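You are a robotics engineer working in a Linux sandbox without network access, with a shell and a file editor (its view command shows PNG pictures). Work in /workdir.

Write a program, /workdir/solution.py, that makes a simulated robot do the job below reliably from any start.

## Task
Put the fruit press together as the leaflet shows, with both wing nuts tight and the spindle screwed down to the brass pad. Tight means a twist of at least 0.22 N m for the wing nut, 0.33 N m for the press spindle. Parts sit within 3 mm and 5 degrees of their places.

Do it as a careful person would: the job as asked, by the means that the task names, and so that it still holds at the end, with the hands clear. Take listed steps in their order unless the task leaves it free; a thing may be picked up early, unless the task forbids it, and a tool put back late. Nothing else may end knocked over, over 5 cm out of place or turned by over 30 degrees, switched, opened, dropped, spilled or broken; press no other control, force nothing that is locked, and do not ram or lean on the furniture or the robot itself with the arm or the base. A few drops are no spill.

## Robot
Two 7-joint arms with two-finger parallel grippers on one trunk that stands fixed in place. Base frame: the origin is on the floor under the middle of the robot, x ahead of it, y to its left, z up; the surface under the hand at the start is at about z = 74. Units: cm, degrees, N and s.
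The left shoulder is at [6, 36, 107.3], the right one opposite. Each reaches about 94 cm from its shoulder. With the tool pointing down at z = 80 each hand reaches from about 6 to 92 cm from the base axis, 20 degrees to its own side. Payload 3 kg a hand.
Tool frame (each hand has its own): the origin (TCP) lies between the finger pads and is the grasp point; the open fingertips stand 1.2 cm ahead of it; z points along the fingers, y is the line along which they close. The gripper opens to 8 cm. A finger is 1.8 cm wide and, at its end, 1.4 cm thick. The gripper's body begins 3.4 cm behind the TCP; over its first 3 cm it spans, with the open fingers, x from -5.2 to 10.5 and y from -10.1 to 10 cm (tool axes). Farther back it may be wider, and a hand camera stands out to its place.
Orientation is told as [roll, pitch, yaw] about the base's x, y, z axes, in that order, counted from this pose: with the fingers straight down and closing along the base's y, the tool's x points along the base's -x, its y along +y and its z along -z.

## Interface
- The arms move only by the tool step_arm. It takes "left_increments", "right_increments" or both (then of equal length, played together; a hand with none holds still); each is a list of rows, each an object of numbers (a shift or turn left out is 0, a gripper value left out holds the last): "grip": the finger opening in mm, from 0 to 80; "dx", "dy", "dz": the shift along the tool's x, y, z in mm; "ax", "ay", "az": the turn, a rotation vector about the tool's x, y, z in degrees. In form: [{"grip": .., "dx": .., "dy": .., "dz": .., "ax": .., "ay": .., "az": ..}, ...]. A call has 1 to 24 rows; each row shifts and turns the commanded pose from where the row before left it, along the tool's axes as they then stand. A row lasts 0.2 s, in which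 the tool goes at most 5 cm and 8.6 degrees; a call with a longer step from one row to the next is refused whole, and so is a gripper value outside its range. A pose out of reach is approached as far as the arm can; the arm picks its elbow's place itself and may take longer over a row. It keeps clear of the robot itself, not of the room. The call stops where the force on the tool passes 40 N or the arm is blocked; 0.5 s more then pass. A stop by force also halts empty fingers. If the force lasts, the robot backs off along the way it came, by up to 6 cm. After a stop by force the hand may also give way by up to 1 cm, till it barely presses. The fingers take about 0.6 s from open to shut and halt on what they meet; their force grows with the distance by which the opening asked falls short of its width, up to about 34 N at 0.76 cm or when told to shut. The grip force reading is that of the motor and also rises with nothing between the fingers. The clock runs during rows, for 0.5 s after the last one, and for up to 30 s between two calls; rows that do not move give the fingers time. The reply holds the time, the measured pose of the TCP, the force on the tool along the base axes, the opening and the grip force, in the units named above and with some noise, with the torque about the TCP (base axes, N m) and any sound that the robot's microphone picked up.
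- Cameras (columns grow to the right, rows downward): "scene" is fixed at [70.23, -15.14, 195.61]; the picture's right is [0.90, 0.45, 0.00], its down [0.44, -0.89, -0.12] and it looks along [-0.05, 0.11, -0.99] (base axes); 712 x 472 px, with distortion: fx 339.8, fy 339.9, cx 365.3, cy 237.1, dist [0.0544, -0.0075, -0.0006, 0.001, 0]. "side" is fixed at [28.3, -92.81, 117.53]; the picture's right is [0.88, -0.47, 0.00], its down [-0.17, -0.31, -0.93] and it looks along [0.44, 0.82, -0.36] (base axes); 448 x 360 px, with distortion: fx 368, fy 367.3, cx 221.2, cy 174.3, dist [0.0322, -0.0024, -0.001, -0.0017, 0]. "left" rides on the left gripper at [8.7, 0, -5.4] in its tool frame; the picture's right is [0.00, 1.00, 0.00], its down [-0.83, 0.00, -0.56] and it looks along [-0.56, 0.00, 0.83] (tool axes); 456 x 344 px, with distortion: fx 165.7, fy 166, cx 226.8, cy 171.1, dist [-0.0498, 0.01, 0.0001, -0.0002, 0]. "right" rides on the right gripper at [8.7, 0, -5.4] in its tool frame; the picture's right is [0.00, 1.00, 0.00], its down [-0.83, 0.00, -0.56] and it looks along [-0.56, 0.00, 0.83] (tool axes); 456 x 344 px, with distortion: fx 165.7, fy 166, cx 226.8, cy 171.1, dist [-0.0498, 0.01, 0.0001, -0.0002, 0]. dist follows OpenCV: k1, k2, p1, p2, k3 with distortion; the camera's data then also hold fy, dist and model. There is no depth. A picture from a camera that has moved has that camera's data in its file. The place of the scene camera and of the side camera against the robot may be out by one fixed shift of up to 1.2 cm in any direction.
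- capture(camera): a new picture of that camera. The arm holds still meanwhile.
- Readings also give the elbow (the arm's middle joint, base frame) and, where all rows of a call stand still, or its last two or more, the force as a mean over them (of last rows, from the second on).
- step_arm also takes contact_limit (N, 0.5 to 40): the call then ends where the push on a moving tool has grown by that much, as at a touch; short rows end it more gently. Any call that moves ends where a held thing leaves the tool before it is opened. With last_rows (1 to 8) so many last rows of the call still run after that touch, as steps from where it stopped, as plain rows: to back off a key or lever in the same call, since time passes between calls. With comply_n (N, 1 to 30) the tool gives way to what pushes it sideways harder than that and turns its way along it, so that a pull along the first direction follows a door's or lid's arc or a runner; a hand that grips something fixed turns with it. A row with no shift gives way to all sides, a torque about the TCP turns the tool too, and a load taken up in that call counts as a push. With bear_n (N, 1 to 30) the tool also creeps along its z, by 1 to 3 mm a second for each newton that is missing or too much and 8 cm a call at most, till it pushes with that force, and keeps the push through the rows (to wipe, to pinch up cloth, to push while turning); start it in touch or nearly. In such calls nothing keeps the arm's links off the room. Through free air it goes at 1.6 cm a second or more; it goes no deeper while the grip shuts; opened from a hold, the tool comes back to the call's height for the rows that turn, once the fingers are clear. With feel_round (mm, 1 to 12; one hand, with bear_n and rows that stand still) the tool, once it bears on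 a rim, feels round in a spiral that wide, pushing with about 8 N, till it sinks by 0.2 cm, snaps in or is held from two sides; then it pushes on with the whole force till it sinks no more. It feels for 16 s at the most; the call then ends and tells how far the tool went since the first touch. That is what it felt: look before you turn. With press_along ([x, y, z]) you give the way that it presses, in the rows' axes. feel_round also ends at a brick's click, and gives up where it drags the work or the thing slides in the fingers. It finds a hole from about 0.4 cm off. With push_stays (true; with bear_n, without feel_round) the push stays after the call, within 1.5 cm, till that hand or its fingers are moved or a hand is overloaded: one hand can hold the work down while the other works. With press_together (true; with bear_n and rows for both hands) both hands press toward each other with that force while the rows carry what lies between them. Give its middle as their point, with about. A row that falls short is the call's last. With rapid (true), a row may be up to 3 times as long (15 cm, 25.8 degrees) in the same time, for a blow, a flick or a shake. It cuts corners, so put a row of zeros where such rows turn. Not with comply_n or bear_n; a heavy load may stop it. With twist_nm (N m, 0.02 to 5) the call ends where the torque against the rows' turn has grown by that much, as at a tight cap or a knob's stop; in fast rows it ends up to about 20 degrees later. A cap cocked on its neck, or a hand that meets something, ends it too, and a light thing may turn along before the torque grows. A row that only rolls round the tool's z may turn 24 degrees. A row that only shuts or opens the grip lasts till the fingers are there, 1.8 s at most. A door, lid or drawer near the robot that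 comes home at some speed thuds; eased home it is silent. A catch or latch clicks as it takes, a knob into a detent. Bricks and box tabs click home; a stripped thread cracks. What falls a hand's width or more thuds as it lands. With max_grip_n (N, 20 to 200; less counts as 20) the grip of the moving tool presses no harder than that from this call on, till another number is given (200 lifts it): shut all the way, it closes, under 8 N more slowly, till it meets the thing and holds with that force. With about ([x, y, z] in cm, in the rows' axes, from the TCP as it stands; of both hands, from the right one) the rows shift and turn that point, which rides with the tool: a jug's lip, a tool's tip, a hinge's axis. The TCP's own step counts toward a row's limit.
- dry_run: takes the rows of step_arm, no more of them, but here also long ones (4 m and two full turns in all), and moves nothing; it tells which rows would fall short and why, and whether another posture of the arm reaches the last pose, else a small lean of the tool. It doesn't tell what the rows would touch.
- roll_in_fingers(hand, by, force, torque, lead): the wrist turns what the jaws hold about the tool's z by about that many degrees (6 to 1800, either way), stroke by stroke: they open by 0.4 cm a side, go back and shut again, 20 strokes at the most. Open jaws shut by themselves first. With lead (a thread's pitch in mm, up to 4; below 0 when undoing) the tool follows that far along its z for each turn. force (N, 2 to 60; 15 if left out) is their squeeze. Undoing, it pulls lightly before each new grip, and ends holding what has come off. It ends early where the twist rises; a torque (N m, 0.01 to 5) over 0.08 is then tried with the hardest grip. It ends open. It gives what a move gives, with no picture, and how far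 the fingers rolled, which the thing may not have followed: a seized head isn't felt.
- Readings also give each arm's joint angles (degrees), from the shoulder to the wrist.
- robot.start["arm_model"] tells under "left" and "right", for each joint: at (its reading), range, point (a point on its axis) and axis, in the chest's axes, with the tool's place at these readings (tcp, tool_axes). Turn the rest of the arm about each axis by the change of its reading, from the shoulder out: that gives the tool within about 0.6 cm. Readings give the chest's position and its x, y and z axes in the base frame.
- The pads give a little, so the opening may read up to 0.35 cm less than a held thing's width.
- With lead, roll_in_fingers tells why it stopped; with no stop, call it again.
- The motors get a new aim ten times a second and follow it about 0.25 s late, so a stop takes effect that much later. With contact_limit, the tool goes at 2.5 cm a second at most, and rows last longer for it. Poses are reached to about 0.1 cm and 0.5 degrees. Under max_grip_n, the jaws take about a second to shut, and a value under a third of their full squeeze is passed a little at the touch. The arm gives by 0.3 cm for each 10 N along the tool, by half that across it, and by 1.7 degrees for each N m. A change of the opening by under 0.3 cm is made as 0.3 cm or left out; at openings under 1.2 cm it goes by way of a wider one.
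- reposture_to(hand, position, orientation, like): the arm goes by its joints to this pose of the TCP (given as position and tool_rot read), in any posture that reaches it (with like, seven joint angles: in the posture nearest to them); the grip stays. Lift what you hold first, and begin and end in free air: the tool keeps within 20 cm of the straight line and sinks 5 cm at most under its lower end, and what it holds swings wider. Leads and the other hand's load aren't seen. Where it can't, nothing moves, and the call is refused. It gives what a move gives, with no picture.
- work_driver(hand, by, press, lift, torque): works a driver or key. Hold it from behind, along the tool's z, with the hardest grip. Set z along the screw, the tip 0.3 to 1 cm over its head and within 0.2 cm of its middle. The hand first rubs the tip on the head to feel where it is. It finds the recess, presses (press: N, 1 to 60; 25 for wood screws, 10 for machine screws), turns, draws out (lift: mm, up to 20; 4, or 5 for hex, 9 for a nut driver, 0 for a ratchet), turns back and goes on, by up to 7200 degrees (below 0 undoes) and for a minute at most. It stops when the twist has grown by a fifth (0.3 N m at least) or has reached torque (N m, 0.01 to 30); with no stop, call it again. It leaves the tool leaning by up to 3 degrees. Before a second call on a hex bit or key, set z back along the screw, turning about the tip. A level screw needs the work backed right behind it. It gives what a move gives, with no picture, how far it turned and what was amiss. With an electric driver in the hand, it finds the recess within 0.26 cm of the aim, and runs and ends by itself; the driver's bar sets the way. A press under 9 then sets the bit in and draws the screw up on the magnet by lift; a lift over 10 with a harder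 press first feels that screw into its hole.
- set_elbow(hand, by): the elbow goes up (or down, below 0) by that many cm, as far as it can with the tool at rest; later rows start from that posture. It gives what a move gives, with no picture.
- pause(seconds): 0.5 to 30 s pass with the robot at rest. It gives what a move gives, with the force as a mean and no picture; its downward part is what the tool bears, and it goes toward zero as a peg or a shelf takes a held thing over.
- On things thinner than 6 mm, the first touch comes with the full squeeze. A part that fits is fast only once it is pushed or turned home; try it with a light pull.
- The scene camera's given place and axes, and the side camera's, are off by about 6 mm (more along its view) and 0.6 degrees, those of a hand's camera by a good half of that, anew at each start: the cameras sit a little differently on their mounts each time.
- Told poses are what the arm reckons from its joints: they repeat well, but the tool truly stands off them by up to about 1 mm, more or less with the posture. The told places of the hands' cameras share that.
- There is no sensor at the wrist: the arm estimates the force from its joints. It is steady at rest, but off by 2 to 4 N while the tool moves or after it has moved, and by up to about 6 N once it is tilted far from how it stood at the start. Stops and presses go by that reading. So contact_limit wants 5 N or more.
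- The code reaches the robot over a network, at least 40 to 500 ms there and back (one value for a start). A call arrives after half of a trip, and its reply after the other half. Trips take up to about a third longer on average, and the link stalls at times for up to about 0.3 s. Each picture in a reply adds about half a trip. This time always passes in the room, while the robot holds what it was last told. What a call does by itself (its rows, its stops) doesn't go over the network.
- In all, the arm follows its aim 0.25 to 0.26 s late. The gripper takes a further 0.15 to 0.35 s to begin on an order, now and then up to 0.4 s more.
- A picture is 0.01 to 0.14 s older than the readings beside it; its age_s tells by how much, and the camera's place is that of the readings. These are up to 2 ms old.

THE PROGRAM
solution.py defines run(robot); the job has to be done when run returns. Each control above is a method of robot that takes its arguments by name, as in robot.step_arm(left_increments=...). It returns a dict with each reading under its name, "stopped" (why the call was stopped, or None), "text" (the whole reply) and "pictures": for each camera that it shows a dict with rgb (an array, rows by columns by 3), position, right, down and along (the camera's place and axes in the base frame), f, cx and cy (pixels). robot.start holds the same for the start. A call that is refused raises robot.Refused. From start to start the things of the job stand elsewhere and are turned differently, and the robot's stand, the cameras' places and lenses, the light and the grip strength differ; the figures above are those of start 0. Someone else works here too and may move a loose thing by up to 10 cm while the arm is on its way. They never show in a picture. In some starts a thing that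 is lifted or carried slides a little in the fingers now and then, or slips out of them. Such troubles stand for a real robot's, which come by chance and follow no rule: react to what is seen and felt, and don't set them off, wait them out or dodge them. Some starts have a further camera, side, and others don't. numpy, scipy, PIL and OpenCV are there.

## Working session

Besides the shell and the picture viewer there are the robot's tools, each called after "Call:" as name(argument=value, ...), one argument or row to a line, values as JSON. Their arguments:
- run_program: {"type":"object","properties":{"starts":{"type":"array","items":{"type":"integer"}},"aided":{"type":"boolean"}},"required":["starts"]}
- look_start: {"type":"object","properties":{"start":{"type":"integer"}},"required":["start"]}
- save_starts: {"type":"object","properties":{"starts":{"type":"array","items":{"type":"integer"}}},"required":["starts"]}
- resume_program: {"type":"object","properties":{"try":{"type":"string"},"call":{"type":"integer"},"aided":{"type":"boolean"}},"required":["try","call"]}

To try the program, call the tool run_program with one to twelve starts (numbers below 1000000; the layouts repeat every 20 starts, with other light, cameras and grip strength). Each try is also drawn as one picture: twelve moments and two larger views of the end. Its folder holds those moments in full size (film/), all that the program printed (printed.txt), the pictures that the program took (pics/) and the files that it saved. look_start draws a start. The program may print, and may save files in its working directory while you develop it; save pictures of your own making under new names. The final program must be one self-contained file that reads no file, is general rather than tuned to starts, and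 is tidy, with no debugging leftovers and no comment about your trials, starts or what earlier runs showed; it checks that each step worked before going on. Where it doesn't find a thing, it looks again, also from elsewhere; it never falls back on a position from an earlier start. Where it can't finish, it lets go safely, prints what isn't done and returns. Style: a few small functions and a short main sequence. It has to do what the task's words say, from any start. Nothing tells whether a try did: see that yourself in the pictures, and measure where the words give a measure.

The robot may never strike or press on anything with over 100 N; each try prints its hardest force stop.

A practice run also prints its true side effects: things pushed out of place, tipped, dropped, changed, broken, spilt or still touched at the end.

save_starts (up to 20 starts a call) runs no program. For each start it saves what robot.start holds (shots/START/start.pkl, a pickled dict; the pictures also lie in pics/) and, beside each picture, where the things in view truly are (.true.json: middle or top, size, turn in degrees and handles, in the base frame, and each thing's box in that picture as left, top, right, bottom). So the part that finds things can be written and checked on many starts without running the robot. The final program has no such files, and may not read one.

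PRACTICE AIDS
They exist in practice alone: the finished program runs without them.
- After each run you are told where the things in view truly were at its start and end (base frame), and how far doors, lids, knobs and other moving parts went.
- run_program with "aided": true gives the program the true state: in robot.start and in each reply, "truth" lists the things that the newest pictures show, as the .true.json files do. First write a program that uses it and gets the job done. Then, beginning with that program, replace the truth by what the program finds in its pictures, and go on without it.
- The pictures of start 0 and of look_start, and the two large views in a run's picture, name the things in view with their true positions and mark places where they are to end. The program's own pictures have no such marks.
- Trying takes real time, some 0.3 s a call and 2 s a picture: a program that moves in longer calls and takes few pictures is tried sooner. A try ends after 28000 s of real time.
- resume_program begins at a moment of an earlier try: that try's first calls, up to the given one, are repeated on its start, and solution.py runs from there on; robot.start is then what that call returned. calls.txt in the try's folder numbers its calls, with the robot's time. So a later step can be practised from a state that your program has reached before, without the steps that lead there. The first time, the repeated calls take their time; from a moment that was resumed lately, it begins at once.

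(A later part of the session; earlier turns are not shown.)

```bash
cd /workdir; cat src/d_bench.py
```

```text
# ---------------------------------------------------------------- the bench and what is on it

class Thing:
    """A thing's shape and looks, and where it is: on the table, on another thing (its base) or, when askew, anyhow."""

    def __init__(self, name, shape, tone, period=0, rest=np.eye(4), twin=np.eye(4)):
        self.name, self.shape, self.tone, self.period, self.rest, self.twin = name, shape, tone, period, rest, twin
        self.marks, self.base, self.local, self.height = MARKS.get(name), None, None, TABLE + rest[2, 3]
        self.depth, self.sure, self.askew, self.seats = 0, False, False, []

    @property
    def pose(self):
        return self.base.pose @ self.local if self.base else self.local

    @property
    def middle(self):
        return carry(self.pose, self.shape.middle)

    def put(self, pose, base=None):
        self.base, self.local = base, inv(base.pose) @ pose if base else pose

    def attach(self, base, seat, depth):
        self.base, self.local, self.height, self.depth, self.askew = base, seat, base.height + seat[2, 3], depth, False

    def lay(self, pose, askew=False):
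        self.base, self.local, self.height, self.depth, self.askew = None, pose, pose[2, 3], 3 * askew, askew

    def lose(self, spot):
        self.lay(shift(*spot, TABLE) @ self.rest, askew=True)

    def loosen(self):
        """From now on it may or may not be in the seat that it had."""
        self.seats = [(self.base, self.local, self.depth)] if self.base else []
        if self.base:
            self.lay(self.pose, askew=True)

    def settle(self, pose):
        """Takes a pose for one of the seats that the thing may be in, or for its rest on the table, if it is near enough."""
        pose = min((pose, pose @ self.twin), key=lambda pose: lean(pose @ inv(self.rest)))
        for base, seat, depth in self.seats:
            if lean(pose) < 5 and apart(pose, base.pose @ seat) < 0.5:
                return self.attach(base, seat, depth)
        self.seats = []
        resting = pose @ inv(self.rest)
        if lean(resting) < 4 and abs(resting[2, 3] - TABLE) < 0.4:
            return self.lay(up(level(resting), TABLE - resting[2, 3]) @ self.rest)
        return self.lay(pose, askew=True)


def gaps(bodies, obstacles, limit=1.5):
    """The gaps under the limit between any of the bodies and any of the obstacles."""
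    found = [limit]
    for (a, a_pose), (b, b_pose) in itertools.product(bodies, obstacles):
        gap = limit
        for shape, points in ((a, carry(inv(a_pose) @ b_pose, b.skin)), (b, carry(inv(b_pose) @ a_pose, a.skin))):
            near = points[((points > shape.low - limit) & (points < shape.high + limit)).all(1)]
            if not len(near):
                break
            gap = min(gap, shape.distance(near).min())
        found.append(gap)
    return np.array(found)


class Bench:
    def __init__(self, robot):
        self.arms = self.left, self.right = Arm(robot, "left"), Arm(robot, "right")
        self.scene = View(robot.start["pictures"].get("scene") or robot.capture(camera="scene")["pictures"]["scene"])
        self.pan, self.ring = Thing("pan", PAN, "red", 180), Thing("ring", RING, "dark", 180)
        self.rack, self.block = Thing("rack", RACK, "pale", 180), Thing("block", BLOCK, "pale", 90)
        self.hoop, self.bar = Thing("hoop", HOOP, "red"), Thing("bar", BAR, "red", 180)
        self.ram, self.pad = Thing("ram", RAM, "oak"), Thing("pad", PAD, "brass", twin=frame((0, 0, 1.58), roll=180))
        self.spindle = Thing("spindle", SPINDLE, "dark", 360, LYING, frame(yaw=180))
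        self.nuts = [Thing("nut", NUT, "steel", 180) for _ in RODS]
        self.staves = [Thing("stave", STAVE, "oak", 180, twin=frame((0, 0, 10), roll=180)) for _ in SLOTS]
        self.leaflet, self.top = Thing("leaflet", LEAFLET, "tinted"), None
        self.things = [self.pan, self.ring, self.rack, self.hoop, self.bar, self.ram, self.pad, self.spindle, self.block,
                       self.leaflet, *self.nuts, *self.staves]

    def others(self, *but):
        return [(thing.shape, thing.pose) for thing in self.things if thing.local is not None and thing not in but]

    def near(self, pose, *but):
        return [(shape, place) for shape, place in self.others(*but) if apart(place, pose) < 24 and shape is not LEAFLET]

    def nearer(self, thing):
        return self.left if thing.local is not None and thing.middle[1] > 0 else self.right

    # -------- moving about

    def headroom(self, arm, poses, margin):
        """How far these poses have to be raised for the hand and its load to pass over everything."""
        tops = np.full((160, 240), TABLE, np.float32)

        def cells(points):
            return tuple(np.clip(points[:, :2] + (0, 120), 0, (159, 239)).astype(int).T)

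        for shape, pose in self.others(arm.load):
            points = carry(pose, shape.skin)
            np.maximum.at(tops, cells(points), points[:, 2])
        tops = cv2.dilate(tops, np.ones((5, 5)))
        body = [PALM.skin, fingers(arm.opening).skin] + ([carry(arm.held, arm.load.shape.skin)] if arm.load else [])
        points = np.vstack([carry(pose, np.vstack(body)) for pose in poses])
        return max(0.0, (tops[cells(points)] + margin - points[:, 2]).max())

    def route(self, arm, start, end):
        low = min(start[2, 3], end[2, 3])
        ends = [up(pose, low - pose[2, 3]) for pose in (start, end)]
        height = low + self.headroom(arm, [ends[0], *arm.path(*ends, pace=2.5)], 1.5)
        return [arm.within_reach(up(pose, height - pose[2, 3]), 0.3) if height > pose[2, 3] else pose for pose in (start, end)]

    def call(self, arm):
        """Takes the other arm out of the way."""
        other = self.right if arm is self.left else self.left
        if other.busy:
            self.park(other)
        arm.busy = True

    def cross(self, arm, end, grip=None):
        """Goes up, and over everything to above a pose."""
        self.call(arm)
        arm.raise_elbow()
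        arm.go(*self.route(arm, arm.aim, end), grip=grip, pace=3 if arm.load else 4.5)
        arm.raise_elbow()

    def travel(self, arm, end, grip=None):
        self.cross(arm, end, grip)
        if apart(arm.aim, end) > 0.2:
            arm.go(end, pace=2.5)

    def park(self, arm):
        home = tool((34, 46 * arm.sign, TABLE + 31))
        arm.busy = False
        arm.raise_elbow()
        arm.go(*self.route(arm, arm.aim, home), home)
        arm.raise_elbow()

    def view(self, arm, at, distance, yaw, pitch):
        """Takes a picture of a point; the yaw counts from the way that the arm reaches out."""
        target = frame(at, arm.azimuth(shift(*at)))
        hand = tool((0, 0, 0), yaw, pitch)
        hand = shift(*-carry(hand @ MOUNT, (0, 0, distance))) @ hand
        tilted = [target @ frame(pitch=-tilt) @ hand for tilt in range(0, 46, 3)]
        pose = next((pose for pose in tilted if arm.stretch(pose) < -2.5), tilted[-1])
        self.travel(arm, arm.within_reach(up(pose, self.headroom(arm, [pose], 2.0))))
        return arm.look()

    # -------- finding things

    def overview(self, arm, spots):
        views = []
        for x, y, pitch in spots:
            self.travel(arm, arm.within_reach(tool((x, y, TABLE + 31), 0, pitch)), grip=8)
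            views.append(arm.look())
        return views

    def spot(self, thing, plan, avoid=(), least=0.5):
        """Sets a thing's place from a plan, clear of the other things. Tells whether it was found."""
        covered = [carry(pose, shape.skin) for shape, pose in self.others(thing, *self.riders(thing))]
        if thing in self.nuts and self.leaflet.local is not None:
            covered.append(carry(self.leaflet.pose, np.mgrid[-1:40, -28:28, :1].reshape(3, -1).T))
        yaws = range(-30, 31, 3) if thing is self.leaflet else [0] if thing is self.pan else range(0, thing.period or 1, 5)
        pose, score = plan.best(thing.marks, yaws, np.vstack([np.zeros((0, 3)), *covered, *avoid]))
        print("spot", thing.name, six(pose), round(score, 2))  # dev
        if score > least:
            if thing.local is not None and thing.period < 360:
                turn = 0 if len(yaws) == 1 else wrap(heading(pose) - heading(thing.pose), thing.period or 360)
                pose = frame(pose[:3, 3], heading(thing.pose) + turn)
            thing.put(pose @ thing.rest)
            thing.height = thing.pose[2, 3]
        return score > least

    def riders(self, thing):
        return [other for other in self.things if other.base and (other.base is thing or other.base.base is thing)]

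    def turn_pan(self, views):
        """Finds the way that the rods stand, which the pan's colour does not show."""
        def clearness(pose):
            return np.concatenate([view.match(POSTS, pose, 2, ())[3] for view in views]).mean()

        rim = fit(RIM, self.pan.pose, views, (1.5, 1.5, 0.04, 0, 0, 0))[0]
        self.pan.put(max((rim @ frame(yaw=yaw) for yaw in range(-88, 92, 4)), key=clearness))

    def survey(self):
        views = []
        for wander in (0, 6, -6):
            views += self.overview(self.right, [(x + wander, y + wander, pitch) for x, y, pitch in SURVEY])
            views += self.overview(self.left, [(x + wander, wander - y, pitch) for x, y, pitch in SURVEY[:3]])
            plan = Plan(views, (64, 0), (44, 70))
            missing = [thing.name for thing in self.things[:9] if not self.spot(thing, plan)]
            if not missing:
                break
        else:
            raise Setback("not found: " + ", ".join(missing))
        self.spot(self.leaflet, Plan([*views, self.scene], self.pan.pose[:2, 3] + (33, 0), (26, 48)), least=0.2)
        for nut in self.nuts:
            self.spot(nut, plan)
        for stave, slot in zip(self.staves, SLOTS):
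            stave.attach(self.rack, slot, 2.0)
        self.turn_pan(views)
        for thing in (self.pan, self.rack):
            thing.put(fit(self.whole(thing), thing.pose, views, reach=4)[0])
        self.top = cv2.convexHull(np.vstack([carry(thing.pose, thing.shape.skin)[:, :2] for thing in self.things[:9]]).astype(np.float32))

    def whole(self, thing, *but):
        """The shape of a thing with all that it carries."""
        parts = [thing] + [rider for rider in self.riders(thing) if rider not in but]
        return joined([(part.shape, inv(thing.pose) @ part.pose) for part in parts]) if len(parts) > 1 else thing.shape

    def calibrate(self, arm, thing):
        """Finds how the camera sits on its mount, from views all round a thing."""
        self.find(thing)
        at = carry(thing.pose, (0, 0, 2))
        views = [self.view(arm, at, *spec) for spec in ((19, 0, 30), (15, 70 * arm.sign, 0), (14, 0, -15), (15, -100 * arm.sign, 0))]
        pose, support = fit(thing.shape, thing.pose, views, reach=8, others=self.near(thing.pose, thing), calibrate=True)
        print("calibrate", six(pose), support, offset(np.eye(4), arm.skew))  # dev
        if support < 0.65:
            for v in views: snapshot(v, [(thing.shape, pose)], "cal")  # dev
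            arm.skew = np.eye(4)
            raise Setback(f"the views of the {thing.name} do not agree")
        thing.put(pose)
        arm.calibrated = True

    def measure(self, thing, views, reach, load=None, guesses=(), least=0.5):
        """The place of a thing, with all that it carries, by views that have to show that share of its edges."""
        shape, others = self.whole(thing), self.near(thing.pose, thing, *self.riders(thing)) + ([load] if load else [])
        guesses = [up(guess, thing.height - guess[2, 3]) for guess in (thing.pose, *guesses)]
        spread = (0.3, 0.3, 0.04, 3, 3, 6) if thing.askew and thing.seats else (1.5, 1.5, 0.04, 0, 0, 10 * bool(thing.period))
        pose, support = max((fit(shape, guess, views, spread, reach, others, pivot=level(guess)) for guess in guesses),
                            key=lambda result: result[1])
        print("  sight", thing.name, offset(thing.pose, pose), round(support, 2))  # dev
        if support < least:
            snapshot(views[0], [(shape, pose)], "lost")  # dev
            raise Setback(f"the {thing.name} is not where it was")
        return pose

    def sight(self, thing, views, reach=5, load=None, guesses=()):
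        """Corrects the place of a thing. Tells how far off it was."""
        before, pose = thing.pose, self.measure(thing, views, reach, load, guesses, 0.35 if thing.askew else 0.5)
        thing.put(pose, thing.base)
        return apart(pose, before)

    def inspect(self, arm, thing):
        """Has a close look at the place of a thing. Tells whether it is there."""
        before = thing.pose
        at = carry(before @ inv(thing.rest), (0, 0, 1.5))
        views = [self.view(arm, at, 13 if thing in self.nuts else 24 if thing in (self.pan, self.rack) else 18, 0, 30)]
        if thing is self.pan:
            views.append(self.view(arm, at + (0, 0, 7), 24, 30 * arm.sign, -10))
        if not self.spot(thing, Plan(views, at, 20)) or apart(thing.pose, before) > 4:
            return False
        if thing is self.pan:
            self.turn_pan(views)
        try:
            self.sight(thing, views, 6, guesses=[before] + [shift(*polar(0.6, angle)) @ thing.pose for angle in range(0, 360, 90)])
        except Setback:
            return False
        return True

    def find(self, thing):
        """Looks for a thing where it was last seen, then round about, and then all over the table."""
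        while thing.base:
            thing = thing.base
        arm, decoys = self.nearer(thing), []
        for spots in (None, None, SURVEY[::3], None, SURVEY, None, SURVEY, SURVEY):
            if thing.sure or not thing.marks:
                break
            if spots:
                views = self.overview(arm, [(x, -arm.sign * y, pitch) for x, y, pitch in spots])
                self.spot(thing, Plan(views, (64, 0), (44, 70)), decoys)
            if thing.local is not None:
                before = thing.pose
                thing.sure = self.inspect(arm, thing)
                if not thing.sure and thing in self.nuts and apart(thing.pose, before) < 4:
                    decoys.append(carry(thing.pose, rounds(0.5, 1.5)[:, :3]))
                    thing.local = None
        if not thing.sure:
            thing.askew = thing.name in PINCHES and thing.local is not None
            raise Setback(f"the {thing.name} is not to be seen in its place")

    def locate(self, thing, views, middle, guesses):
        """A score and the pose near a point, however it leans, that the views bear out best."""
        shape, others = thing.shape, self.near(shift(*middle), thing)
        alike = [(other.shape, other.pose) for other in self.things
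                 if other.tone == thing.tone and other is not thing and other.local is not None]
        cloud = Cloud(views, shape, thing.tone, others, alike, middle)

        def rated(guess):
            pose, support = fit(shape, guess, views, (0.6, 0.6, 0.6, 8, 8, 8), 4, others, pivot=guess @ shift(*shape.middle))
            sunk = -min(0, gaps([(shape, pose)], others).min(), carry(pose, shape.skin)[:, 2].min() - TABLE) * (abs(pose[2, 2]) < 0.9)
            print("    cand", six(pose @ shift(*shape.middle)), round(support, 2), round(cloud.scores(pose[None])[0], 2), round(sunk, 2))  # dev
            return support + 0.4 * cloud.scores(pose[None])[0] - 0.2 * max(0, sunk - 0.3), up(pose, min(sunk, 0.3))

        def best(results):
            return max(results, key=lambda result: result[0], default=(0, thing.pose))

        score, pose = best(map(rated, [*guesses, *cloud.candidates(65 if thing in (self.ring, self.hoop) else 180, 6)]))
        if score and thing in self.staves:
            flat = np.degrees(np.arctan2(pose[2, 1], pose[2, 0])) if abs(pose[2, 2]) < 0.9 else 0
            score, pose = best([(score, pose)] + [rated(up(pose @ frame(yaw=flat + turn), -0.2)) for turn in (0, 45, 90, 135)])
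            score, pose = best([(score, pose)] + [rated(pose @ shift(z=along)) for along in (-1.6, -0.8, 0.8, 1.6)])
        return score, pose

    def search(self, thing):
        """Looks from all sides for a thing that may lie anyhow: where it was last, then round about. Tells whether it is found."""
        arm = self.nearer(thing)
        last, seats = np.r_[thing.middle[:2], TABLE + 3], [base.pose @ seat for base, seat, _ in thing.seats]
        for at in [last] + [last + polar(22, angle) for angle in range(0, 360, 60)]:
            views = [self.view(arm, at, 27, yaw * arm.sign, pitch) for yaw, pitch in ((60, 0), (-20, 30), (-130, 0))]
            score, pose = self.locate(thing, views, at, [seat for seat in seats if apart(seat, shift(*at)) < 20])
            keep_search(self, thing, views, at, score, pose)  # dev
            if score > 0.5:
                thing.lay(pose, askew=True)
                views += [self.view(arm, thing.middle, 16, yaw * arm.sign, pitch) for yaw, pitch in ((-150, 10), (-45, -10), (40, 20))]
                score, pose = self.locate(thing, views, thing.middle, [pose])
                keep_search(self, thing, views, thing.middle, score, pose)  # dev
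                if score > 0.65:
                    thing.settle(pose)
                    thing.sure = True
                    return True
        thing.lay(shift(*last[:2], TABLE) @ thing.rest)
        return False

    def free_places(self, thing, rests):
        """Poses for a thing on the roomiest stretches of the table, in any of those ways of resting."""
        spots, places = np.mgrid[24:104:2, -70:70:2, TABLE + 2.5:TABLE + 3].reshape(3, -1).T, []
        room = np.min([shape.distance(carry(inv(pose), spots)) for shape, pose in self.others(thing)]
                      + [[2 + cv2.pointPolygonTest(self.top, spot[:2].tolist(), True) for spot in spots]], axis=0)
        rests = [shift(*-carry(rest, thing.shape.middle)[:2]) @ rest for rest in rests]
        need = max(5, 0.85 * norm(carry(rests[0], thing.shape.skin)[:, :2], axis=1).max())
        for _ in range(24):
            if room.max() > need:
                spot = spots[room.argmax()]
                room[norm(spots - spot, axis=1) < 6] = 0
                places += [frame((*spot[:2], TABLE), yaw) @ rest for yaw in range(0, 360, 30) for rest in rests]
        return [place for place in places if gaps([(thing.shape, place)], self.near(place, thing)).min() >= 1.5]


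SURVEY = [(52, -44, 20), (72, -42, 12), (70, -12, 12), (52, -12, 20)]
```

```bash
cd /workdir; cat src/e_hands.py
```

```text
# ---------------------------------------------------------------- choosing a grasp

class Grasp(collections.namedtuple("Grasp", "cost pose width play askance", defaults=[0])):
    """A hand's pose on a thing. Fingers that come askance swivel the thing as they shut."""

    def on(self, pose):
        return pose @ self.pose @ frame(yaw=self.askance) if self.askance else pose @ self.pose


WALL = [frame(yaw=angle) for angle in range(0, 360, 15)]
PINCHES = {
    "stave": [(0.1 * abs(z - 6.5), frame((0, 0, z), yaw), width) for z in (1.2, 3.5, 5, 6.5, 8.8) for yaw, width in ((0, 1.0), (90, 2.4))],
    "ring": [(0, turn @ shift(0, 6.15, 1.0), 2.2) for turn in WALL],
    "hoop": [(0, turn @ shift(0, 6.1, 0.7), 2.1) for turn in WALL],
    "ram": [(0, turn @ shift(z=z), 3.8) for turn in WALL[:12] for z in (6, 9.6)],
    "pad": [(0, turn @ shift(z=0.8), 2.35) for turn in WALL[:12]],
    "bar": [(0.2 * abs(x), frame((x, 0, 0.8), roll=roll), width) for x in (-6, -3, 0, 3, 6) for roll, width in ((0, 3.2), (90, 1.6))],
    "nut": [(0, shift(z=0.6), 1.7)],
    "spindle": [(0, shift(z=z), 1.3) for z in (3, 4.8)] + [(0.1 * abs(y), frame((0, y, 7.55), roll=90), 1.4) for y in (-3.6, -2.4, 2.4, 3.6)],
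}


def turns(pose, step):
    return [pose @ frame(yaw=yaw) for yaw in range(0, 360, step)]


def wall_grasps(radius, z, width):
    return [Grasp(0.015 * abs(pitch), turn @ tool((0, radius, z + 0.006 * abs(pitch)), yaw, pitch), width, 2.2)
            for turn in WALL for yaw in (0, 180) for pitch in (0, 15, 28, -15)]


def top_grasps(z, width, step, pitches=(0, 15, -15, 28), play=1.6):
    return [Grasp(0.015 * abs(pitch), tool((0, 0, z + 0.006 * abs(pitch)), yaw, pitch), width, play)
            for yaw in range(0, 360, step) for pitch in pitches]


def pinches(thing):
    """Grasps from above, at any slant, for a thing that may lie anyhow."""
    slants = [frame(pitch=pitch) @ frame(yaw=yaw) for pitch in range(0, 360, 10) for yaw in (0, 180)]
    grasps = [(cost, middle @ slant, width) for cost, middle, width in PINCHES[thing.name] for slant in slants]
    askances = (0, 16, -16, 29, -29) if thing.shape is STAVE else (0,)
    return [Grasp(cost + back + 0.01 * lean(thing.pose @ pose @ DOWN) + 0.15 * abs(askance), pose @ shift(z=-back), width,
                  1.3 + 0.04 * abs(askance), askance)
            for cost, pose, width in grasps if lean(thing.pose @ pose @ DOWN) < 44 for back in (0.2, 0.6, 0.9, 1.15) for askance in askances]


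def crowding(bench, hand, opening, thing, pose, but=()):
    """A cost for a hand that holds a thing at that pose: how near it comes to other things and to the table."""
    if carry(hand, fingers(opening).skin)[:, 2].min() < TABLE + 0.08:
        return np.inf
    obstacles, own = [(shape, place) for shape, place in bench.others(thing, *but) if apart(place, hand) < 45], (thing.shape, pose)
    palm = np.r_[gaps([(PALM, hand)], obstacles + [own]), min(1.5, carry(hand, PALM.skin)[:, 2].min() - TABLE)]
    tips = np.r_[gaps([(fingers(opening), hand)], obstacles, 1.0), gaps([(fingers(opening), hand)], [own], 0.2) * 5]
    if min(palm.min() - 0.2, tips.min() - 0.1) < 0:
        return np.inf
    return ((1.5 - palm) ** 2).sum() + ((1.0 - tips) ** 2).sum()


def in_the_way(hand, opening, things):
    return [thing for thing in things if gaps([(PALM, hand), (fingers(opening), hand)], [(thing.shape, thing.pose)]).min() < 0.5]


def hidden(bench, thing, pose, hand):
    """Whether another stave stands between the hand's camera and the foot of a stave."""
    eye, foot = up(hand @ MOUNT, 2)[:3, 3], carry(pose, [(0, 0, 0.5)])
    return any(shape.hides(carry(inv(place), foot), carry(inv(place), eye), 0.3)[0]
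               for shape, place in bench.near(pose, thing) if shape is STAVE is thing.shape)


def strain(arm, hand, rise):
    """A cost for a hand's pose: how near it lies to the ends of the arm's reach and of the wrist's turn."""
    slant, twist = lean(hand @ DOWN), arm.twist(hand)
    if slant > 73 or abs(twist) > 155 or slant > 45 and (hand[2, 0] < 0.65 or not -30 < arm.sign * twist < 120):
        return np.inf
    near, far = sorted((arm.stretch(hand), arm.stretch(up(hand, rise))))
    if far > -0.6:
        return np.inf
    return (0.03 * max(0, far + 5) ** 2 + 0.5 * max(0, -52 - near) + 0.02 * max(0, abs(twist) - 135)
            + abs(twist) * (0.008 if slant > 45 else 0.001) + 0.02 * max(0, slant - 45))


def choose(bench, arm, thing, grasps, seats, movable=()):
    """The best grasp and seat: clear of other things, or of as many of the movable ones as may be, and in reach at both ends."""
    def rise(seat):
        return np.clip(TABLE + ROD_TOP + 1.5 - seat[2, 3], 4, 11 if thing.shape is STAVE else 16)

    order, refusals = itertools.count(), 0
    queue = sorted((grasp.cost + strain(arm, grasp.on(thing.pose), 12), next(order), 0, grasp, None) for grasp in grasps)
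    while queue and queue[0][0] < np.inf and refusals < 60:
        cost, _, stage, grasp, seat = heapq.heappop(queue)
        hand = grasp.on(thing.pose) if seat is None else seat @ grasp.pose
        if stage == 0:
            extra = crowding(bench, hand, grasp.width + grasp.play, thing, thing.pose, movable)
            onward = [(extra + 3 * len(in_the_way(hand, grasp.width + grasp.play, movable)), None)] if extra < np.inf else []
        elif stage == 1:
            onward = [(strain(arm, seat @ grasp.pose, rise(seat)), seat) for seat in seats]
        elif stage == 2:
            onward = [(crowding(bench, hand, grasp.width + 1.2, thing, seat) + 0.5 * hidden(bench, thing, up(seat, 2), hand), seat)]
        else:
            bench.call(arm)
            if arm.reaches([up(grasp.on(thing.pose), 12), grasp.on(thing.pose), up(hand, rise(seat)), hand]):
                print("choose", thing.name, round(cost, 2), six(thing.pose @ grasp.pose @ DOWN), six(hand @ DOWN))  # dev
                return grasp, seat
            onward, refusals = [], refusals + 1
        for extra, seat in onward:
            if extra < np.inf:
                heapq.heappush(queue, (cost + extra, next(order), stage + 1, grasp, seat))
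    raise NoWay(f"no way to take the {thing.name} to its place")


# ---------------------------------------------------------------- taking and placing

FIRM, SLID = (0.1, 0.05, 0.04, 0.2, 0.25, 0.3), (0.6, 0.08, 0.6, 0.5, 8, 0.5)
ASIDE = [np.eye(4)] * 2 + [shift(*polar(0.15, angle)) for angle in (0, 180, 90, 270)] + [frame(yaw=yaw) for yaw in (0.7, -0.7)]


def over(hand, height):
    """A hand's pose on its way down, with the fingers on either side of what they are to take."""
    way = np.array([0, 0, 1]) - hand[2, 1] * hand[:3, 1]
    return shift(*way * height / norm(way)) @ hand


def take(bench, arm, thing, grasp):
    """Looks twice on the way down, shuts the fingers on the thing and lifts it a little."""
    def sight(height, mark):
        arm.go(up(over(grasp.on(thing.pose), 3), height), pace=2.5)
        if bench.sight(mark, [arm.look()], reach=4 if mark.askew else 7) > 2:
            raise Setback(f"the {mark.name} has been moved")

    bench.cross(arm, up(over(grasp.on(thing.pose), 3), 6), grip=grasp.width + grasp.play)
    sight(6, thing.base or thing)
    thing.loosen()
    sight(0, thing)
    hand = grasp.on(thing.pose)
    arm.go(over(hand, 1.8), pace=1.5)
    if arm.move(hand, pace=1, contact_limit=12) and apart(arm.pose, hand) > 0.3:
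        raise Setback(f"the fingers met something at the {thing.name}")
    arm.grip(0)
    show(arm, "  shut")  # dev
    if not grasp.width - 0.5 < arm.opening < grasp.width + 0.3:
        raise Setback(f"the fingers missed the {thing.name}")
    held = inv(arm.pose) @ hand @ inv(grasp.pose)
    arm.load, arm.held, thing.local = thing, shift(y=(inv(grasp.pose) - held)[1, 3]) @ held, None
    if arm.move(up(arm.aim, max(2.5, thing.depth + 1)), pace=0.5, contact_limit=25):
        raise Setback(f"the {thing.name} does not come free")


def in_hand(bench, arm, view):
    """Corrects how the load lies in the fingers."""
    def result(slide, spread, reach):
        return fit(arm.load.shape, view.hand @ slide @ arm.held, [view], spread, reach, bench.near(view.hand), pivot=view.hand)

    firm, slid = result(np.eye(4), FIRM, 3), result(np.eye(4), SLID, 9)
    if max(firm[1], slid[1]) < 0.6:
        sag = inv(view.hand)[:3, 2] * (-1, 0, -1)
        slid = max((result(shift(*drop * sag) @ frame(pitch=pitch), SLID, 9) for drop in (0, 0.7) for pitch in (0, -8, 8, -18, 18)),
                   key=lambda result: result[1])
    pose, support = slid if slid[1] > firm[1] + 0.08 else firm
    print("  held", offset(view.hand, firm[0] @ inv(arm.held)), round(firm[1], 2), offset(view.hand, slid[0] @ inv(arm.held)), round(slid[1], 2))  # dev
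    if support < 0.5:
        snapshot(view, [(arm.load.shape, pose)], "slid")  # dev
        raise Setback(f"the {arm.load.name} does not lie in the fingers as it did")
    arm.held = inv(view.hand) @ pose
    return arm.load.shape, pose


def watch(bench, arm, base, reach):
    """Corrects the places of the load and of its base by a picture. The load hides too much of the pan or block to go by."""
    view = arm.look()
    load = in_hand(bench, arm, view)
    if base is bench.pan:
        if apart(bench.measure(base, [view], reach, load, least=0.3), base.pose) > 1.2:
            raise Setback("the pan has been moved")
    elif base is not bench.block:
        bench.sight(base, [view], reach, load)
    snapshot(view, [load, (bench.whole(base), base.pose)], "up")  # dev


def line_up(bench, arm, base, seat, height):
    """Brings the load to that height over its seat on the base, by what the camera shows of both."""
    for _ in range(4):
        arm.go(up(base.pose @ seat, height) @ inv(arm.held), pace=2)
        watch(bench, arm, base, 4)
        miss = offset(up(base.pose @ seat, height), arm.pose @ arm.held)
        print("  miss", miss)  # dev
        if norm(miss[:2]) < 0.15 and norm(miss[3:]) < 1:
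            break


def lower(bench, arm, goal, entry, end):
    """Lowers the load past the height at which it meets its counterpart, and on to the end. Tells how high it stays."""
    arm.go(up(goal, entry + 0.3) @ inv(arm.held))
    caught = arm.move(up(goal, entry - 0.7 if entry - end > 3 else entry - 0.5) @ inv(arm.held), pace=0.3, contact_limit=8)
    if not caught and entry - end > 3:
        in_hand(bench, arm, arm.look())
        caught = lean(arm.pose @ arm.held) > 2
    if not caught:
        arm.move(up(goal, end) @ inv(arm.held), pace=0.4, contact_limit=10)
    show(arm, "  lowered, %.2f left" % (arm.pose @ arm.held - goal)[2, 3])  # dev
    return (arm.pose @ arm.held - goal)[2, 3]


def insert(bench, arm, base, seat, entries):
    """Puts the load in its seat on the base; at the heights of the entries it meets its counterpart."""
    thing = arm.load
    thing.seats.append((base, seat, entries[0]))
    bench.cross(arm, up(base.pose @ seat, entries[0] + 0.5) @ inv(arm.held))
    watch(bench, arm, base, 6)
    for entry, next_entry in zip(entries, [*entries[1:], -1.0]):
        for aside in ASIDE:
            line_up(bench, arm, base, seat, entry + 0.4)
            left = lower(bench, arm, base.pose @ seat @ aside, entry, next_entry + 0.5)
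            if left < (next_entry + 0.7 if next_entry > 0 else max(0.25, min(entry / 2, 0.6))):
                break
        else:
            raise Setback(f"the {thing.name} does not go in")
    thing.attach(base, seat, entries[0])
    release(arm, 1.25)
    verify(bench, arm, thing)


def release(arm, play):
    """Opens the fingers and draws them back."""
    arm.load = None
    arm.grip(min(8, arm.opening + play))
    arm.go(arm.aim @ shift(z=-4.5), pace=1.5)


def verify(bench, arm, thing):
    """Checks by a picture that a thing has stayed in its seat."""
    view = arm.look()
    pose, support = fit(thing.shape, thing.pose, [view], (0.3, 0.3, 0.3, 3, 3, 3), 4, bench.near(thing.pose, thing))
    miss = offset(thing.pose, pose)
    print("  stands", miss, round(support, 2))  # dev
    snapshot(view, [(thing.shape, pose)], "stands")  # dev
    if support < 0.35 or norm(miss[:2]) > 0.45 or miss[2] > 0.6 or norm(miss[3:5]) > 6:
        thing.lay(thing.pose, askew=True)
        raise Setback(f"the {thing.name} does not sit in its place")


def set_down(bench, arm, place):
    """Puts the load on the table."""
    thing = arm.load
    bench.travel(arm, up(place, 2) @ inv(arm.held))
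    in_hand(bench, arm, arm.look())
    arm.go(up(place, 0.8) @ inv(arm.held), pace=1)
    arm.move(up(place, -0.3) @ inv(arm.held), pace=0.25, contact_limit=6)
    show(arm, "  set down, %.2f left" % (arm.pose @ arm.held - place)[2, 3])  # dev
    thing.lay(place, askew=not thing.marks)
    thing.sure = False
    release(arm, 1.6)


def move_aside(bench, arm, thing, suits):
    """Moves a thing to a free place on the table that suits the next step, with this arm or else the other."""
    places = [*filter(suits, bench.free_places(thing, [thing.rest]))]
    for helper in sorted(bench.arms, key=lambda helper: helper is not arm):
        try:
            grasp, place = choose(bench, helper, thing, pinches(thing), places)
        except NoWay:
            continue
        take(bench, helper, thing, grasp)
        return set_down(bench, helper, place)
    raise NoWay(f"no way to move the {thing.name}")


def fetch(bench, arm, thing, grasps, base, seats):
    """Takes a thing by a grasp that suits one of the seats on the base, and tells which. If it lies badly, it is moved first."""
    def suits(place):
        return any(strain(arm, place @ grasp.pose, 12) < 0.6 and crowding(bench, place @ grasp.pose, grasp.width + 2, thing, place) < 1
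                   for grasp in grasps)

    for last in (False, True):
        bench.find(base)
        bench.find(thing)
        try:
            grasp, seat = choose(bench, arm, thing, grasps, [base.pose @ seat for seat in seats])
        except NoWay:
            if last or thing.base or not thing.marks:
                raise
            move_aside(bench, arm, thing, suits)
        else:
            seat = inv(base.pose) @ seat
            take(bench, arm, thing, grasp)
            return seat


def transfer(bench, arm, thing, grasps, base, seats, entries):
    insert(bench, arm, base, fetch(bench, arm, thing, grasps, base, seats), entries)


def sight_rods(bench, arm):
    """Corrects the pan's place by a look straight down each rod."""
    bench.find(bench.pan)
    views = []
    for rod in RODS:
        eye = carry(bench.pan.pose @ rod, (0, 0, ROD_TOP + 8.5))
        hands = [frame(eye, arm.azimuth(shift(*eye)) + yaw) @ DOWN @ shift(*-MOUNT[:3, 3]) for yaw in range(0, 360, 30)]
        bench.travel(arm, arm.within_reach(min(hands, key=lambda hand: strain(arm, hand, 2) + 0.002 * abs(arm.twist(hand))), 0.6))
        views.append(arm.look())
    pose, support = fit(TIPS, up(bench.pan.pose, TABLE - bench.pan.pose[2, 3]), views, reach=6)
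    print("  rods", offset(bench.pan.pose, pose), round(support, 2))  # dev
    for v in views: snapshot(v, [(TIPS, pose)], "rod")  # dev
    if support < 0.4:
        raise Setback("the rods are not where they were")
    bench.pan.put(pose)
```

```bash
cd /workdir; cat src/f_screw.py src/g_job.py src/dev.py
```

```text
# ---------------------------------------------------------------- threads

def stroke(hand, axis, angle, lead=0.0, step=22.5):
    """Poses of a hand that turns clockwise about an upright axis and follows a thread."""
    count = max(1, int(np.ceil(abs(angle) / step)))
    return [shift(*axis, -lead * part / 360) @ frame(yaw=-part) @ shift(*-axis) @ hand for part in np.linspace(0, angle, count + 1)[1:]]


def wound_back(arm, place):
    """The heading from which the wrist can turn farthest clockwise."""
    return arm.azimuth(place) - 45 * arm.sign + 140


def catch_thread(arm, axis, lead):
    """Presses the load on its thread and turns it in. Tells whether it then holds against a light pull."""
    arm.move(up(arm.aim, -0.18))
    arm.send(arm.rows(stroke(arm.aim, axis, 270, lead, 15)))
    show(arm, "  turned in")  # dev
    turned_in = arm.pose
    arm.move(up(turned_in, 0.55))
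    show(arm, "  pulled")  # dev
    holds = arm.pose[2, 3] < turned_in[2, 3] + 0.25
    arm.move(turned_in)
    return holds


def resists(arm, axis):
    """Turns on in small steps. Tells whether the twist rises well over what counts as tight."""
    twists = [0, 0]
    for _ in range(20):
        arm.send(arm.rows(stroke(arm.aim, axis, 2.5)) + [{}, {}])
        twists.append(arm.torque[2])
        if twists[-1] > 0.95 or np.mean(twists[-3:]) > 0.6 or len(twists) > 7 and np.mean(twists[-6:]) < 0.12:
            break
    print("  twists", np.array(twists[2:]))  # dev
    return twists[-1] > 0.95 or np.mean(twists[-3:]) > 0.6 or np.mean(twists[-6:]) > 0.45


def regrip(arm, axis, height, angle, lift, width):
    """Lets go of the load, turns back by that angle and takes it again. It tries again a little further on if it misses."""
    for angle in (angle, -30, -30):
        end = tool((*axis, height), heading(arm.pose @ DOWN))
        poses = [up(end, lift), *stroke(up(end, lift), axis, -angle)]
        arm.send([{"grip": 52.0}] + arm.rows(poses + [up(poses[-1], -lift)]) + [{}, {"grip": 0.0}])
        if abs(arm.opening - width) < 0.4:
            return
    raise Setback(f"the fingers missed the {arm.load.name}")


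def screw_down(arm, axis, lead, lowest, lift, expected):
    """Turns the load by half turns until it is tight, with the hand no lower than given. It is to take about the expected turns."""
    width, last, turned, doubted = arm.opening, wound_back(arm, arm.pose) - 225, 0, False
    for _ in range(int(3 * expected) + 8):
        if arm.angles(arm.pose)[2] < last + 60:
            regrip(arm, axis, max(arm.aim[2, 3], lowest), 180, lift, width)
        before, angle = arm.pose, arm.angles(arm.aim)[2] - last
        stopped = arm.send(arm.rows(stroke(arm.aim, axis, angle, lead, 22.5 if turned < 0.6 * expected - 0.5 else 11)), twist_nm=0.45)
        turned += (arm.angles(before)[2] - arm.angles(arm.pose)[2]) / 360
        show(arm, "  stroke %s %.2f" % (axis, turned))  # dev
        if stopped and resists(arm, axis):
            if turned > 0.7 * expected or doubted:
                return turned > 0.4 * expected
            regrip(arm, axis, max(arm.aim[2, 3], lowest), 0, 0, width)
            doubted = True
        elif not stopped and abs(angle - 180) < 50:
            axis = 0.3 * axis + 0.35 * (before + arm.pose)[:2, 3]
    raise Setback(f"the {arm.load.name} does not get tight")


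def fasten(bench, arm, top, lead, travel, lift):
    """Screws the load down by that travel, on the thread that begins at a place on the crossbar."""
    bar, thing = bench.bar, arm.load
    seat = top @ frame(yaw=wound_back(arm, bar.pose @ top) - heading(bar.pose @ top @ inv(arm.held) @ DOWN))
    bench.cross(arm, up(bar.pose @ seat, 1) @ inv(arm.held))
    for aside in ASIDE[:6]:
        line_up(bench, arm, bar, seat, 0.9)
        goal = bar.pose @ seat @ aside
        arm.go(up(goal, 0.6) @ inv(arm.held))
        touched = arm.move(up(goal, -0.6) @ inv(arm.held), pace=0.15, contact_limit=6)
        print("  touch at", (arm.pose @ arm.held - goal)[2, 3])  # dev
        if touched and catch_thread(arm, goal[:2, 3], lead):
            break
    else:
        raise Setback(f"the {thing.name} does not catch its thread")
    if not screw_down(arm, goal[:2, 3], lead, (goal @ inv(arm.held))[2, 3] - travel + 0.1, lift, travel / lead - 0.75):
        print(f"The {thing.name} got tight sooner than it should have; it may not be all the way down.")
    thing.attach(bar, up(top, -travel) @ frame(yaw=heading(arm.pose @ arm.held) - heading(bar.pose)), 0)
    release(arm, 3.2)
    verify_dev(bench, arm, thing)  # dev


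# ---------------------------------------------------------------- the steps of the leaflet

def seat_ring(bench):
    bench.find(bench.ring)
    sight_rods(bench, bench.left)
    transfer(bench, bench.left, bench.ring, wall_grasps(6.15, 1.5, 2.2), bench.pan, turns(shift(z=FLOOR), 180),
             [ROD_TOP - FLOOR, SHOULDER - FLOOR])


def vacant(bench, base, seats):
    return [seat for seat in seats if all(apart(seat, stave.local) > 1.5 for stave in bench.staves if stave.base is base)]


def move_stave(bench, arm, stave, base, seats):
    grasps = [Grasp(abs(x) + 0.02 * abs(pitch), tool((x, 0, 9.6 + 0.006 * abs(pitch)), yaw, pitch), 1.0, 1.6)
              for x in (0, 0.6, -0.6) for yaw in (0, 180) for pitch in (0, 7, -7, 15, -15, 26, -26, 36)]
    transfer(bench, arm, stave, grasps, base, [turn for seat in seats for turn in turns(seat, 180)], [1.6 if base is bench.ring else 2.0])


def seat_stave(bench, stave):
    """Fills the free socket farthest from the left arm; one beyond its reach by way of the right arm."""
    ring, left, right = bench.ring, bench.left, bench.right
    free = vacant(bench, ring, SOCKETS)
    goal = max(free, key=lambda socket: apart(ring.pose @ socket, shift(*left.shoulder)))
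    try:
        move_stave(bench, left, stave, ring, [goal])
    except NoWay:
        move_stave(bench, left, stave, ring, [socket for socket in free if right.stretch(ring.pose @ socket @ tool((0, 0, 20))) < -4])
        move_stave(bench, right, stave, ring, [goal])


def seat_hoop(bench):
    transfer(bench, bench.right, bench.hoop, wall_grasps(6.1, 1.45, 2.1), bench.ring, turns(shift(z=9.4), 15), [1.0])


def seat_ram(bench):
    transfer(bench, bench.right, bench.ram, top_grasps(10.1, 3.8, 15), bench.ring, turns(shift(), 15), [10.9, 2.0])


def seat_pad(bench):
    transfer(bench, bench.right, bench.pad, top_grasps(2.2, 2.35, 15, (0, 15, -15, 25)), bench.ram, turns(shift(z=10.1), 15), [0.7])


def seat_bar(bench):
    bench.find(bench.bar)
    sight_rods(bench, bench.right)
    transfer(bench, bench.right, bench.bar, top_grasps(1.5, 3.2, 180, (0,), 2.0), bench.pan, turns(shift(z=SHOULDER), 180),
             [ROD_TOP - SHOULDER])


def fasten_nut(bench, nut, rod):
    top = rod @ shift(z=ROD_TOP - SHOULDER)
    arm = bench.right if bench.right.stretch(bench.bar.pose @ top @ tool((0, 0, 6))) < -1 else bench.left
    fetch(bench, arm, nut, top_grasps(1.5, 1.7, 180, (0,), 1.9), bench.bar, turns(top, 45))
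    fasten(bench, arm, top, 0.15, 1.0, 0)


def stand_spindle(bench):
    """Takes the lying spindle by its shaft and stands it in the block, from where it can be taken by its head."""
    arm, block = bench.right, bench.block
    grasps = [Grasp(cost, inv(LYING) @ tool((2.7, 0, 1.6), 0, pitch), 1.3, 1.6) for cost, pitch in ((0, -20), (0.3, -13))]
    seat = fetch(bench, arm, bench.spindle, grasps, block, turns(shift(z=0.6), 15))
    bench.travel(arm, up(block.pose @ seat, 3) @ inv(arm.held) @ shift(z=-7))
    bench.sight(block, [arm.look()], 6, (SPINDLE, arm.pose @ arm.held))
    insert(bench, arm, block, seat, [3.0])


def fasten_spindle(bench):
    top, grasps = shift(z=1.2), [Grasp(0, tool((0, 0, 7.9), yaw), 2.35, 2.0) for yaw in (90, 270)]
    fetch(bench, bench.right, bench.spindle, grasps, bench.bar, turns(top, 45))
    fasten(bench, bench.right, top, 0.4, 1.7, 2.0)


# ---------------------------------------------------------------- setbacks

def retrieve(bench, thing):
    """Looks for a thing that has fallen and brings it a step nearer to standing on the table."""
    if not bench.search(thing) or not thing.askew:
        return
    print("  lies", thing.name, six(thing.pose @ shift(*thing.shape.middle)))  # dev
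    rests = [[thing.rest, thing.rest @ thing.twin]]
    if thing in bench.staves:
        rests.append([frame((0, 0, z), pitch=90) @ frame(yaw=yaw) for z, yaw in ((1.2, 0), (0.5, 90), (1.2, 180), (0.5, 270))])
    movable = [stave for stave in bench.staves if stave.base and bench.ring.base and not bench.hoop.base]
    arms = sorted(bench.arms, key=lambda arm: arm is not bench.nearer(thing))
    for ignored, rest, arm in itertools.product(([], movable), rests, arms):
        places = [place for place in bench.free_places(thing, rest)
                  if thing.marks or strain(bench.left, tool(carry(place, STAVE.middle) + (0, 0, 5)), 12) < 0.6]
        try:
            grasp, place = choose(bench, arm, thing, pinches(thing), places, ignored)
        except NoWay:
            continue
        staves = in_the_way(grasp.on(thing.pose), grasp.width + grasp.play, ignored)
        print("  in the way", len(staves))  # dev
        if staves:
            return clear_away(bench, staves)
        take(bench, arm, thing, grasp)
        return set_down(bench, arm, place)
    raise NoWay(f"no way to pick up the fallen {thing.name}")


def clear_away(bench, staves):
    """Moves staves from the rack to the ring, or from the ring back to the rack."""
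    for stave in staves:
        if stave.base is bench.rack:
            seat_stave(bench, stave)
        else:
            move_stave(bench, bench.left, stave, bench.rack, vacant(bench, bench.rack, SLOTS))


def unload(bench, arm):
    """Puts the load on a free place; failing that, lowers it where it is until it touches and lets go."""
    def cost(place):
        return strain(arm, place @ inv(arm.held), 16) + crowding(bench, place @ inv(arm.held), arm.opening + 1.6, thing, place)

    thing = arm.load
    with contextlib.suppress(Setback):
        stuck = arm.move(up(arm.aim, 3), pace=0.5, contact_limit=15)
        place = min(bench.free_places(thing, [thing.rest]), key=cost, default=None)
        if not stuck and place is not None and cost(place) < np.inf:
            set_down(bench, arm, place)
    if arm.load:
        thing.lose(arm.pose[:2, 3])
        arm.load = None
        arm.move(up(arm.aim, TABLE + 1.6 - arm.aim[2, 3]), pace=0.5, contact_limit=7)
        release(arm, 2)


def recover(bench):
    """Frees the hands, and takes no place for granted any more."""
    for arm in bench.arms:
        if arm.busy: snapshot(View(arm.robot.capture(camera=arm.side)["pictures"][arm.side], arm), [], "setback")  # dev
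        try:
            if arm.load:
                unload(bench, arm)
            elif arm.busy:
                arm.move(up(arm.aim, 3), pace=1, grip=min(8, arm.opening + 2))
        except Setback as setback:
            print(f"Setback: {setback}.")
    for thing in bench.things:
        thing.sure = False


# ---------------------------------------------------------------- the job

def steps(bench):
    """What is still to do, first things first."""
    if bench.top is None:
        yield "the survey of the table", Bench.survey
    for arm, thing in ((bench.right, bench.bar), (bench.left, bench.ring)):
        if not arm.calibrated:
            yield f"the check of the {arm.side} camera", Bench.calibrate, arm, thing
    for thing in bench.things:
        if thing.askew:
            yield f"picking up the {thing.name}", retrieve, thing
    if not bench.ring.base:
        yield "the ring", seat_ring
    for stave in sorted(bench.staves, key=lambda stave: (bool(stave.base), stave.pose[1, 3])):
        if stave.base is not bench.ring:
            yield "the staves", seat_stave, stave
    for thing, step in ((bench.hoop, seat_hoop), (bench.ram, seat_ram), (bench.pad, seat_pad), (bench.bar, seat_bar)):
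        if not thing.base:
            yield f"the {thing.name}", step
    nuts = sorted((nut for nut in bench.nuts if not nut.base), key=lambda nut: np.inf if nut.local is None else nut.pose[1, 3] - nut.pose[0, 3])
    rods = [rod for rod in RODS if all(apart(rod, nut.local) > 5 for nut in bench.nuts if nut.base)]
    for nut, rod in zip(nuts, sorted(rods, key=lambda rod: (bench.bar.pose @ rod)[1, 3])):
        yield "the wing nuts", fasten_nut, nut, rod
    if bench.spindle.base is not bench.bar:
        yield "the spindle", fasten_spindle if bench.spindle.base else stand_spindle


def run(robot):
    bench, setbacks = Bench(robot), collections.Counter()
    for _ in range(100):
        name, step, *args = next(steps(bench), (None, None))
        if not step or setbacks[name] >= 8:
            break
        print("#####", step.__name__); bench.left.send([{}]); dump(bench)  # dev
        try:
            step(bench, *args)
        except Setback as setback:
            print(f"Setback with {name}: {setback}.")
            setbacks[name] += 1
            recover(bench)
    with contextlib.suppress(Setback):
        bench.park(bench.left if bench.left.busy else bench.right)
    print(f"Not done: {name} and all that follows." if step else "The press is together.")


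# ---- development helpers
import pickle, time, os
np.set_printoptions(precision=2, suppress=True, linewidth=200)
_print=print
def print(*a,**k):
    if os.path.exists('solution.py') and os.path.exists('build.sh'): return _print(*a,**k)
    with open('log.txt','a') as f: _print(*a,file=f)
    if str(a[0]).startswith(('Setback','Not done','The ','@@@ GIVE')): _print(*a)
def six(T): return np.r_[T[:3,3],Rotation.from_matrix(T[:3,:3]).as_euler('xyz',degrees=True)]
def show(A,t=''):
    r=A.reply
    print(t,'t=%.1f'%r['clock'],six(A.pose@DOWN),'F',A.force,'T',A.torque,'open',A.opening,r[A.side+'_finger_force'],(r['stopped'] or '')[:60],
          {k:v for k,v in r.items() if not k.startswith(('left','right','chest')) and k not in('text','pictures','clock','stopped','truth') and not k.startswith('stopped')} or '')
def overlay(view,items,scale=3,crop=True,others=()):
    im=cv2.resize(np.clip(255*(view.rgb/255)**.75,0,255).astype(np.uint8)[:,:,::-1],None,fx=scale,fy=scale,interpolation=cv2.INTER_CUBIC);al=[]
    for shape,pose in items:
        e=shape.edges(carry(inv(pose),view.camera[:3,3]));P=carry(pose,e[:,:3]);P=P[view.shows(P,others)]
        uv=view.pixels(P);al.append(uv)
        for u,v in (uv+.5)*scale-.5: cv2.circle(im,(int(round(u)),int(round(v))),1,(0,255,0),-1)
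    uv=np.vstack(al) if al else []
    if crop and len(uv):
        a=np.clip(uv.min(0)-14,0,None).astype(int)*scale;b=(uv.max(0)+14).astype(int)*scale;im=im[a[1]:b[1],a[0]:b[0]]
    return im
def save(name,view,items,**k): cv2.imwrite(name+'.png',overlay(view,items,**k))
def lit(T): return 'np.array(%s)'%np.round(T,6).tolist()
SHOT=itertools.count()
def snapshot(view,items,tag):
    n=next(SHOT);cv2.imwrite('s%03d_%s.jpg'%(n,tag),overlay(view,items,scale=2,crop=False));print('    [s%03d]'%n)
def state_of(B):
    ix=lambda t:B.things.index(t) if t else None
    L=lambda m:None if m is None else np.asarray(m).tolist()
    return dict(things=[(ix(t.base),L(t.local)) for t in B.things],extra=[(float(t.height),t.depth,t.sure,t.askew,[(ix(b),L(s),d) for b,s,d in t.seats]) for t in B.things],
            arms=[(L(a.skew),ix(a.load),L(a.held),a.busy,a.calibrated) for a in B.arms],top=L(B.top))
def dump(B):
    t=max(B.left.reply['clock'],B.right.reply['clock']);open('state_%05.0f.txt'%(t*10),'w').write('STATE='+repr(state_of(B))+'\n');print('=== state at',t)
def restore(B,S=None):
    S=S or STATE
    for t,(b,l) in zip(B.things,S['things']): t.base,t.local=None if b is None else B.things[b],None if l is None else np.array(l)
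    for t,e in zip(B.things,S['extra']):
        t.height,t.depth,t.sure=e[:3]
        if len(e)>3: t.askew,t.seats=e[3],[(B.things[b],np.array(s),d) for b,s,d in e[4]]
    for a,(s,l,h,b,*c) in zip(B.arms,S['arms']): a.skew,a.load,a.held,a.busy,a.calibrated=np.array(s),None if l is None else B.things[l],None if h is None else np.array(h),b,(c or [True])[0]
    B.top=np.array(S['top'],np.float32) if S.get('top') else None
SEARCH=itertools.count()
def keep_search(B,thing,views,at,score,pose):
    n=next(SEARCH);truth=views[-1].arm.reply.get('truth')
    pickle.dump(dict(state=state_of(B),thing=B.things.index(thing),views=[v.raw for v in views],at=at,truth=truth,pose=pose),open('search_%02d.pkl'%n,'wb'))
    print('  search',n,round(score,2),six(pose@shift(*thing.shape.middle)))
    snapshot(views[-2],[(thing.shape,pose)],'search')
def verify_dev(B,arm,thing):
    view=arm.look();snapshot(view,[(thing.shape,thing.pose)],'screwed')
```

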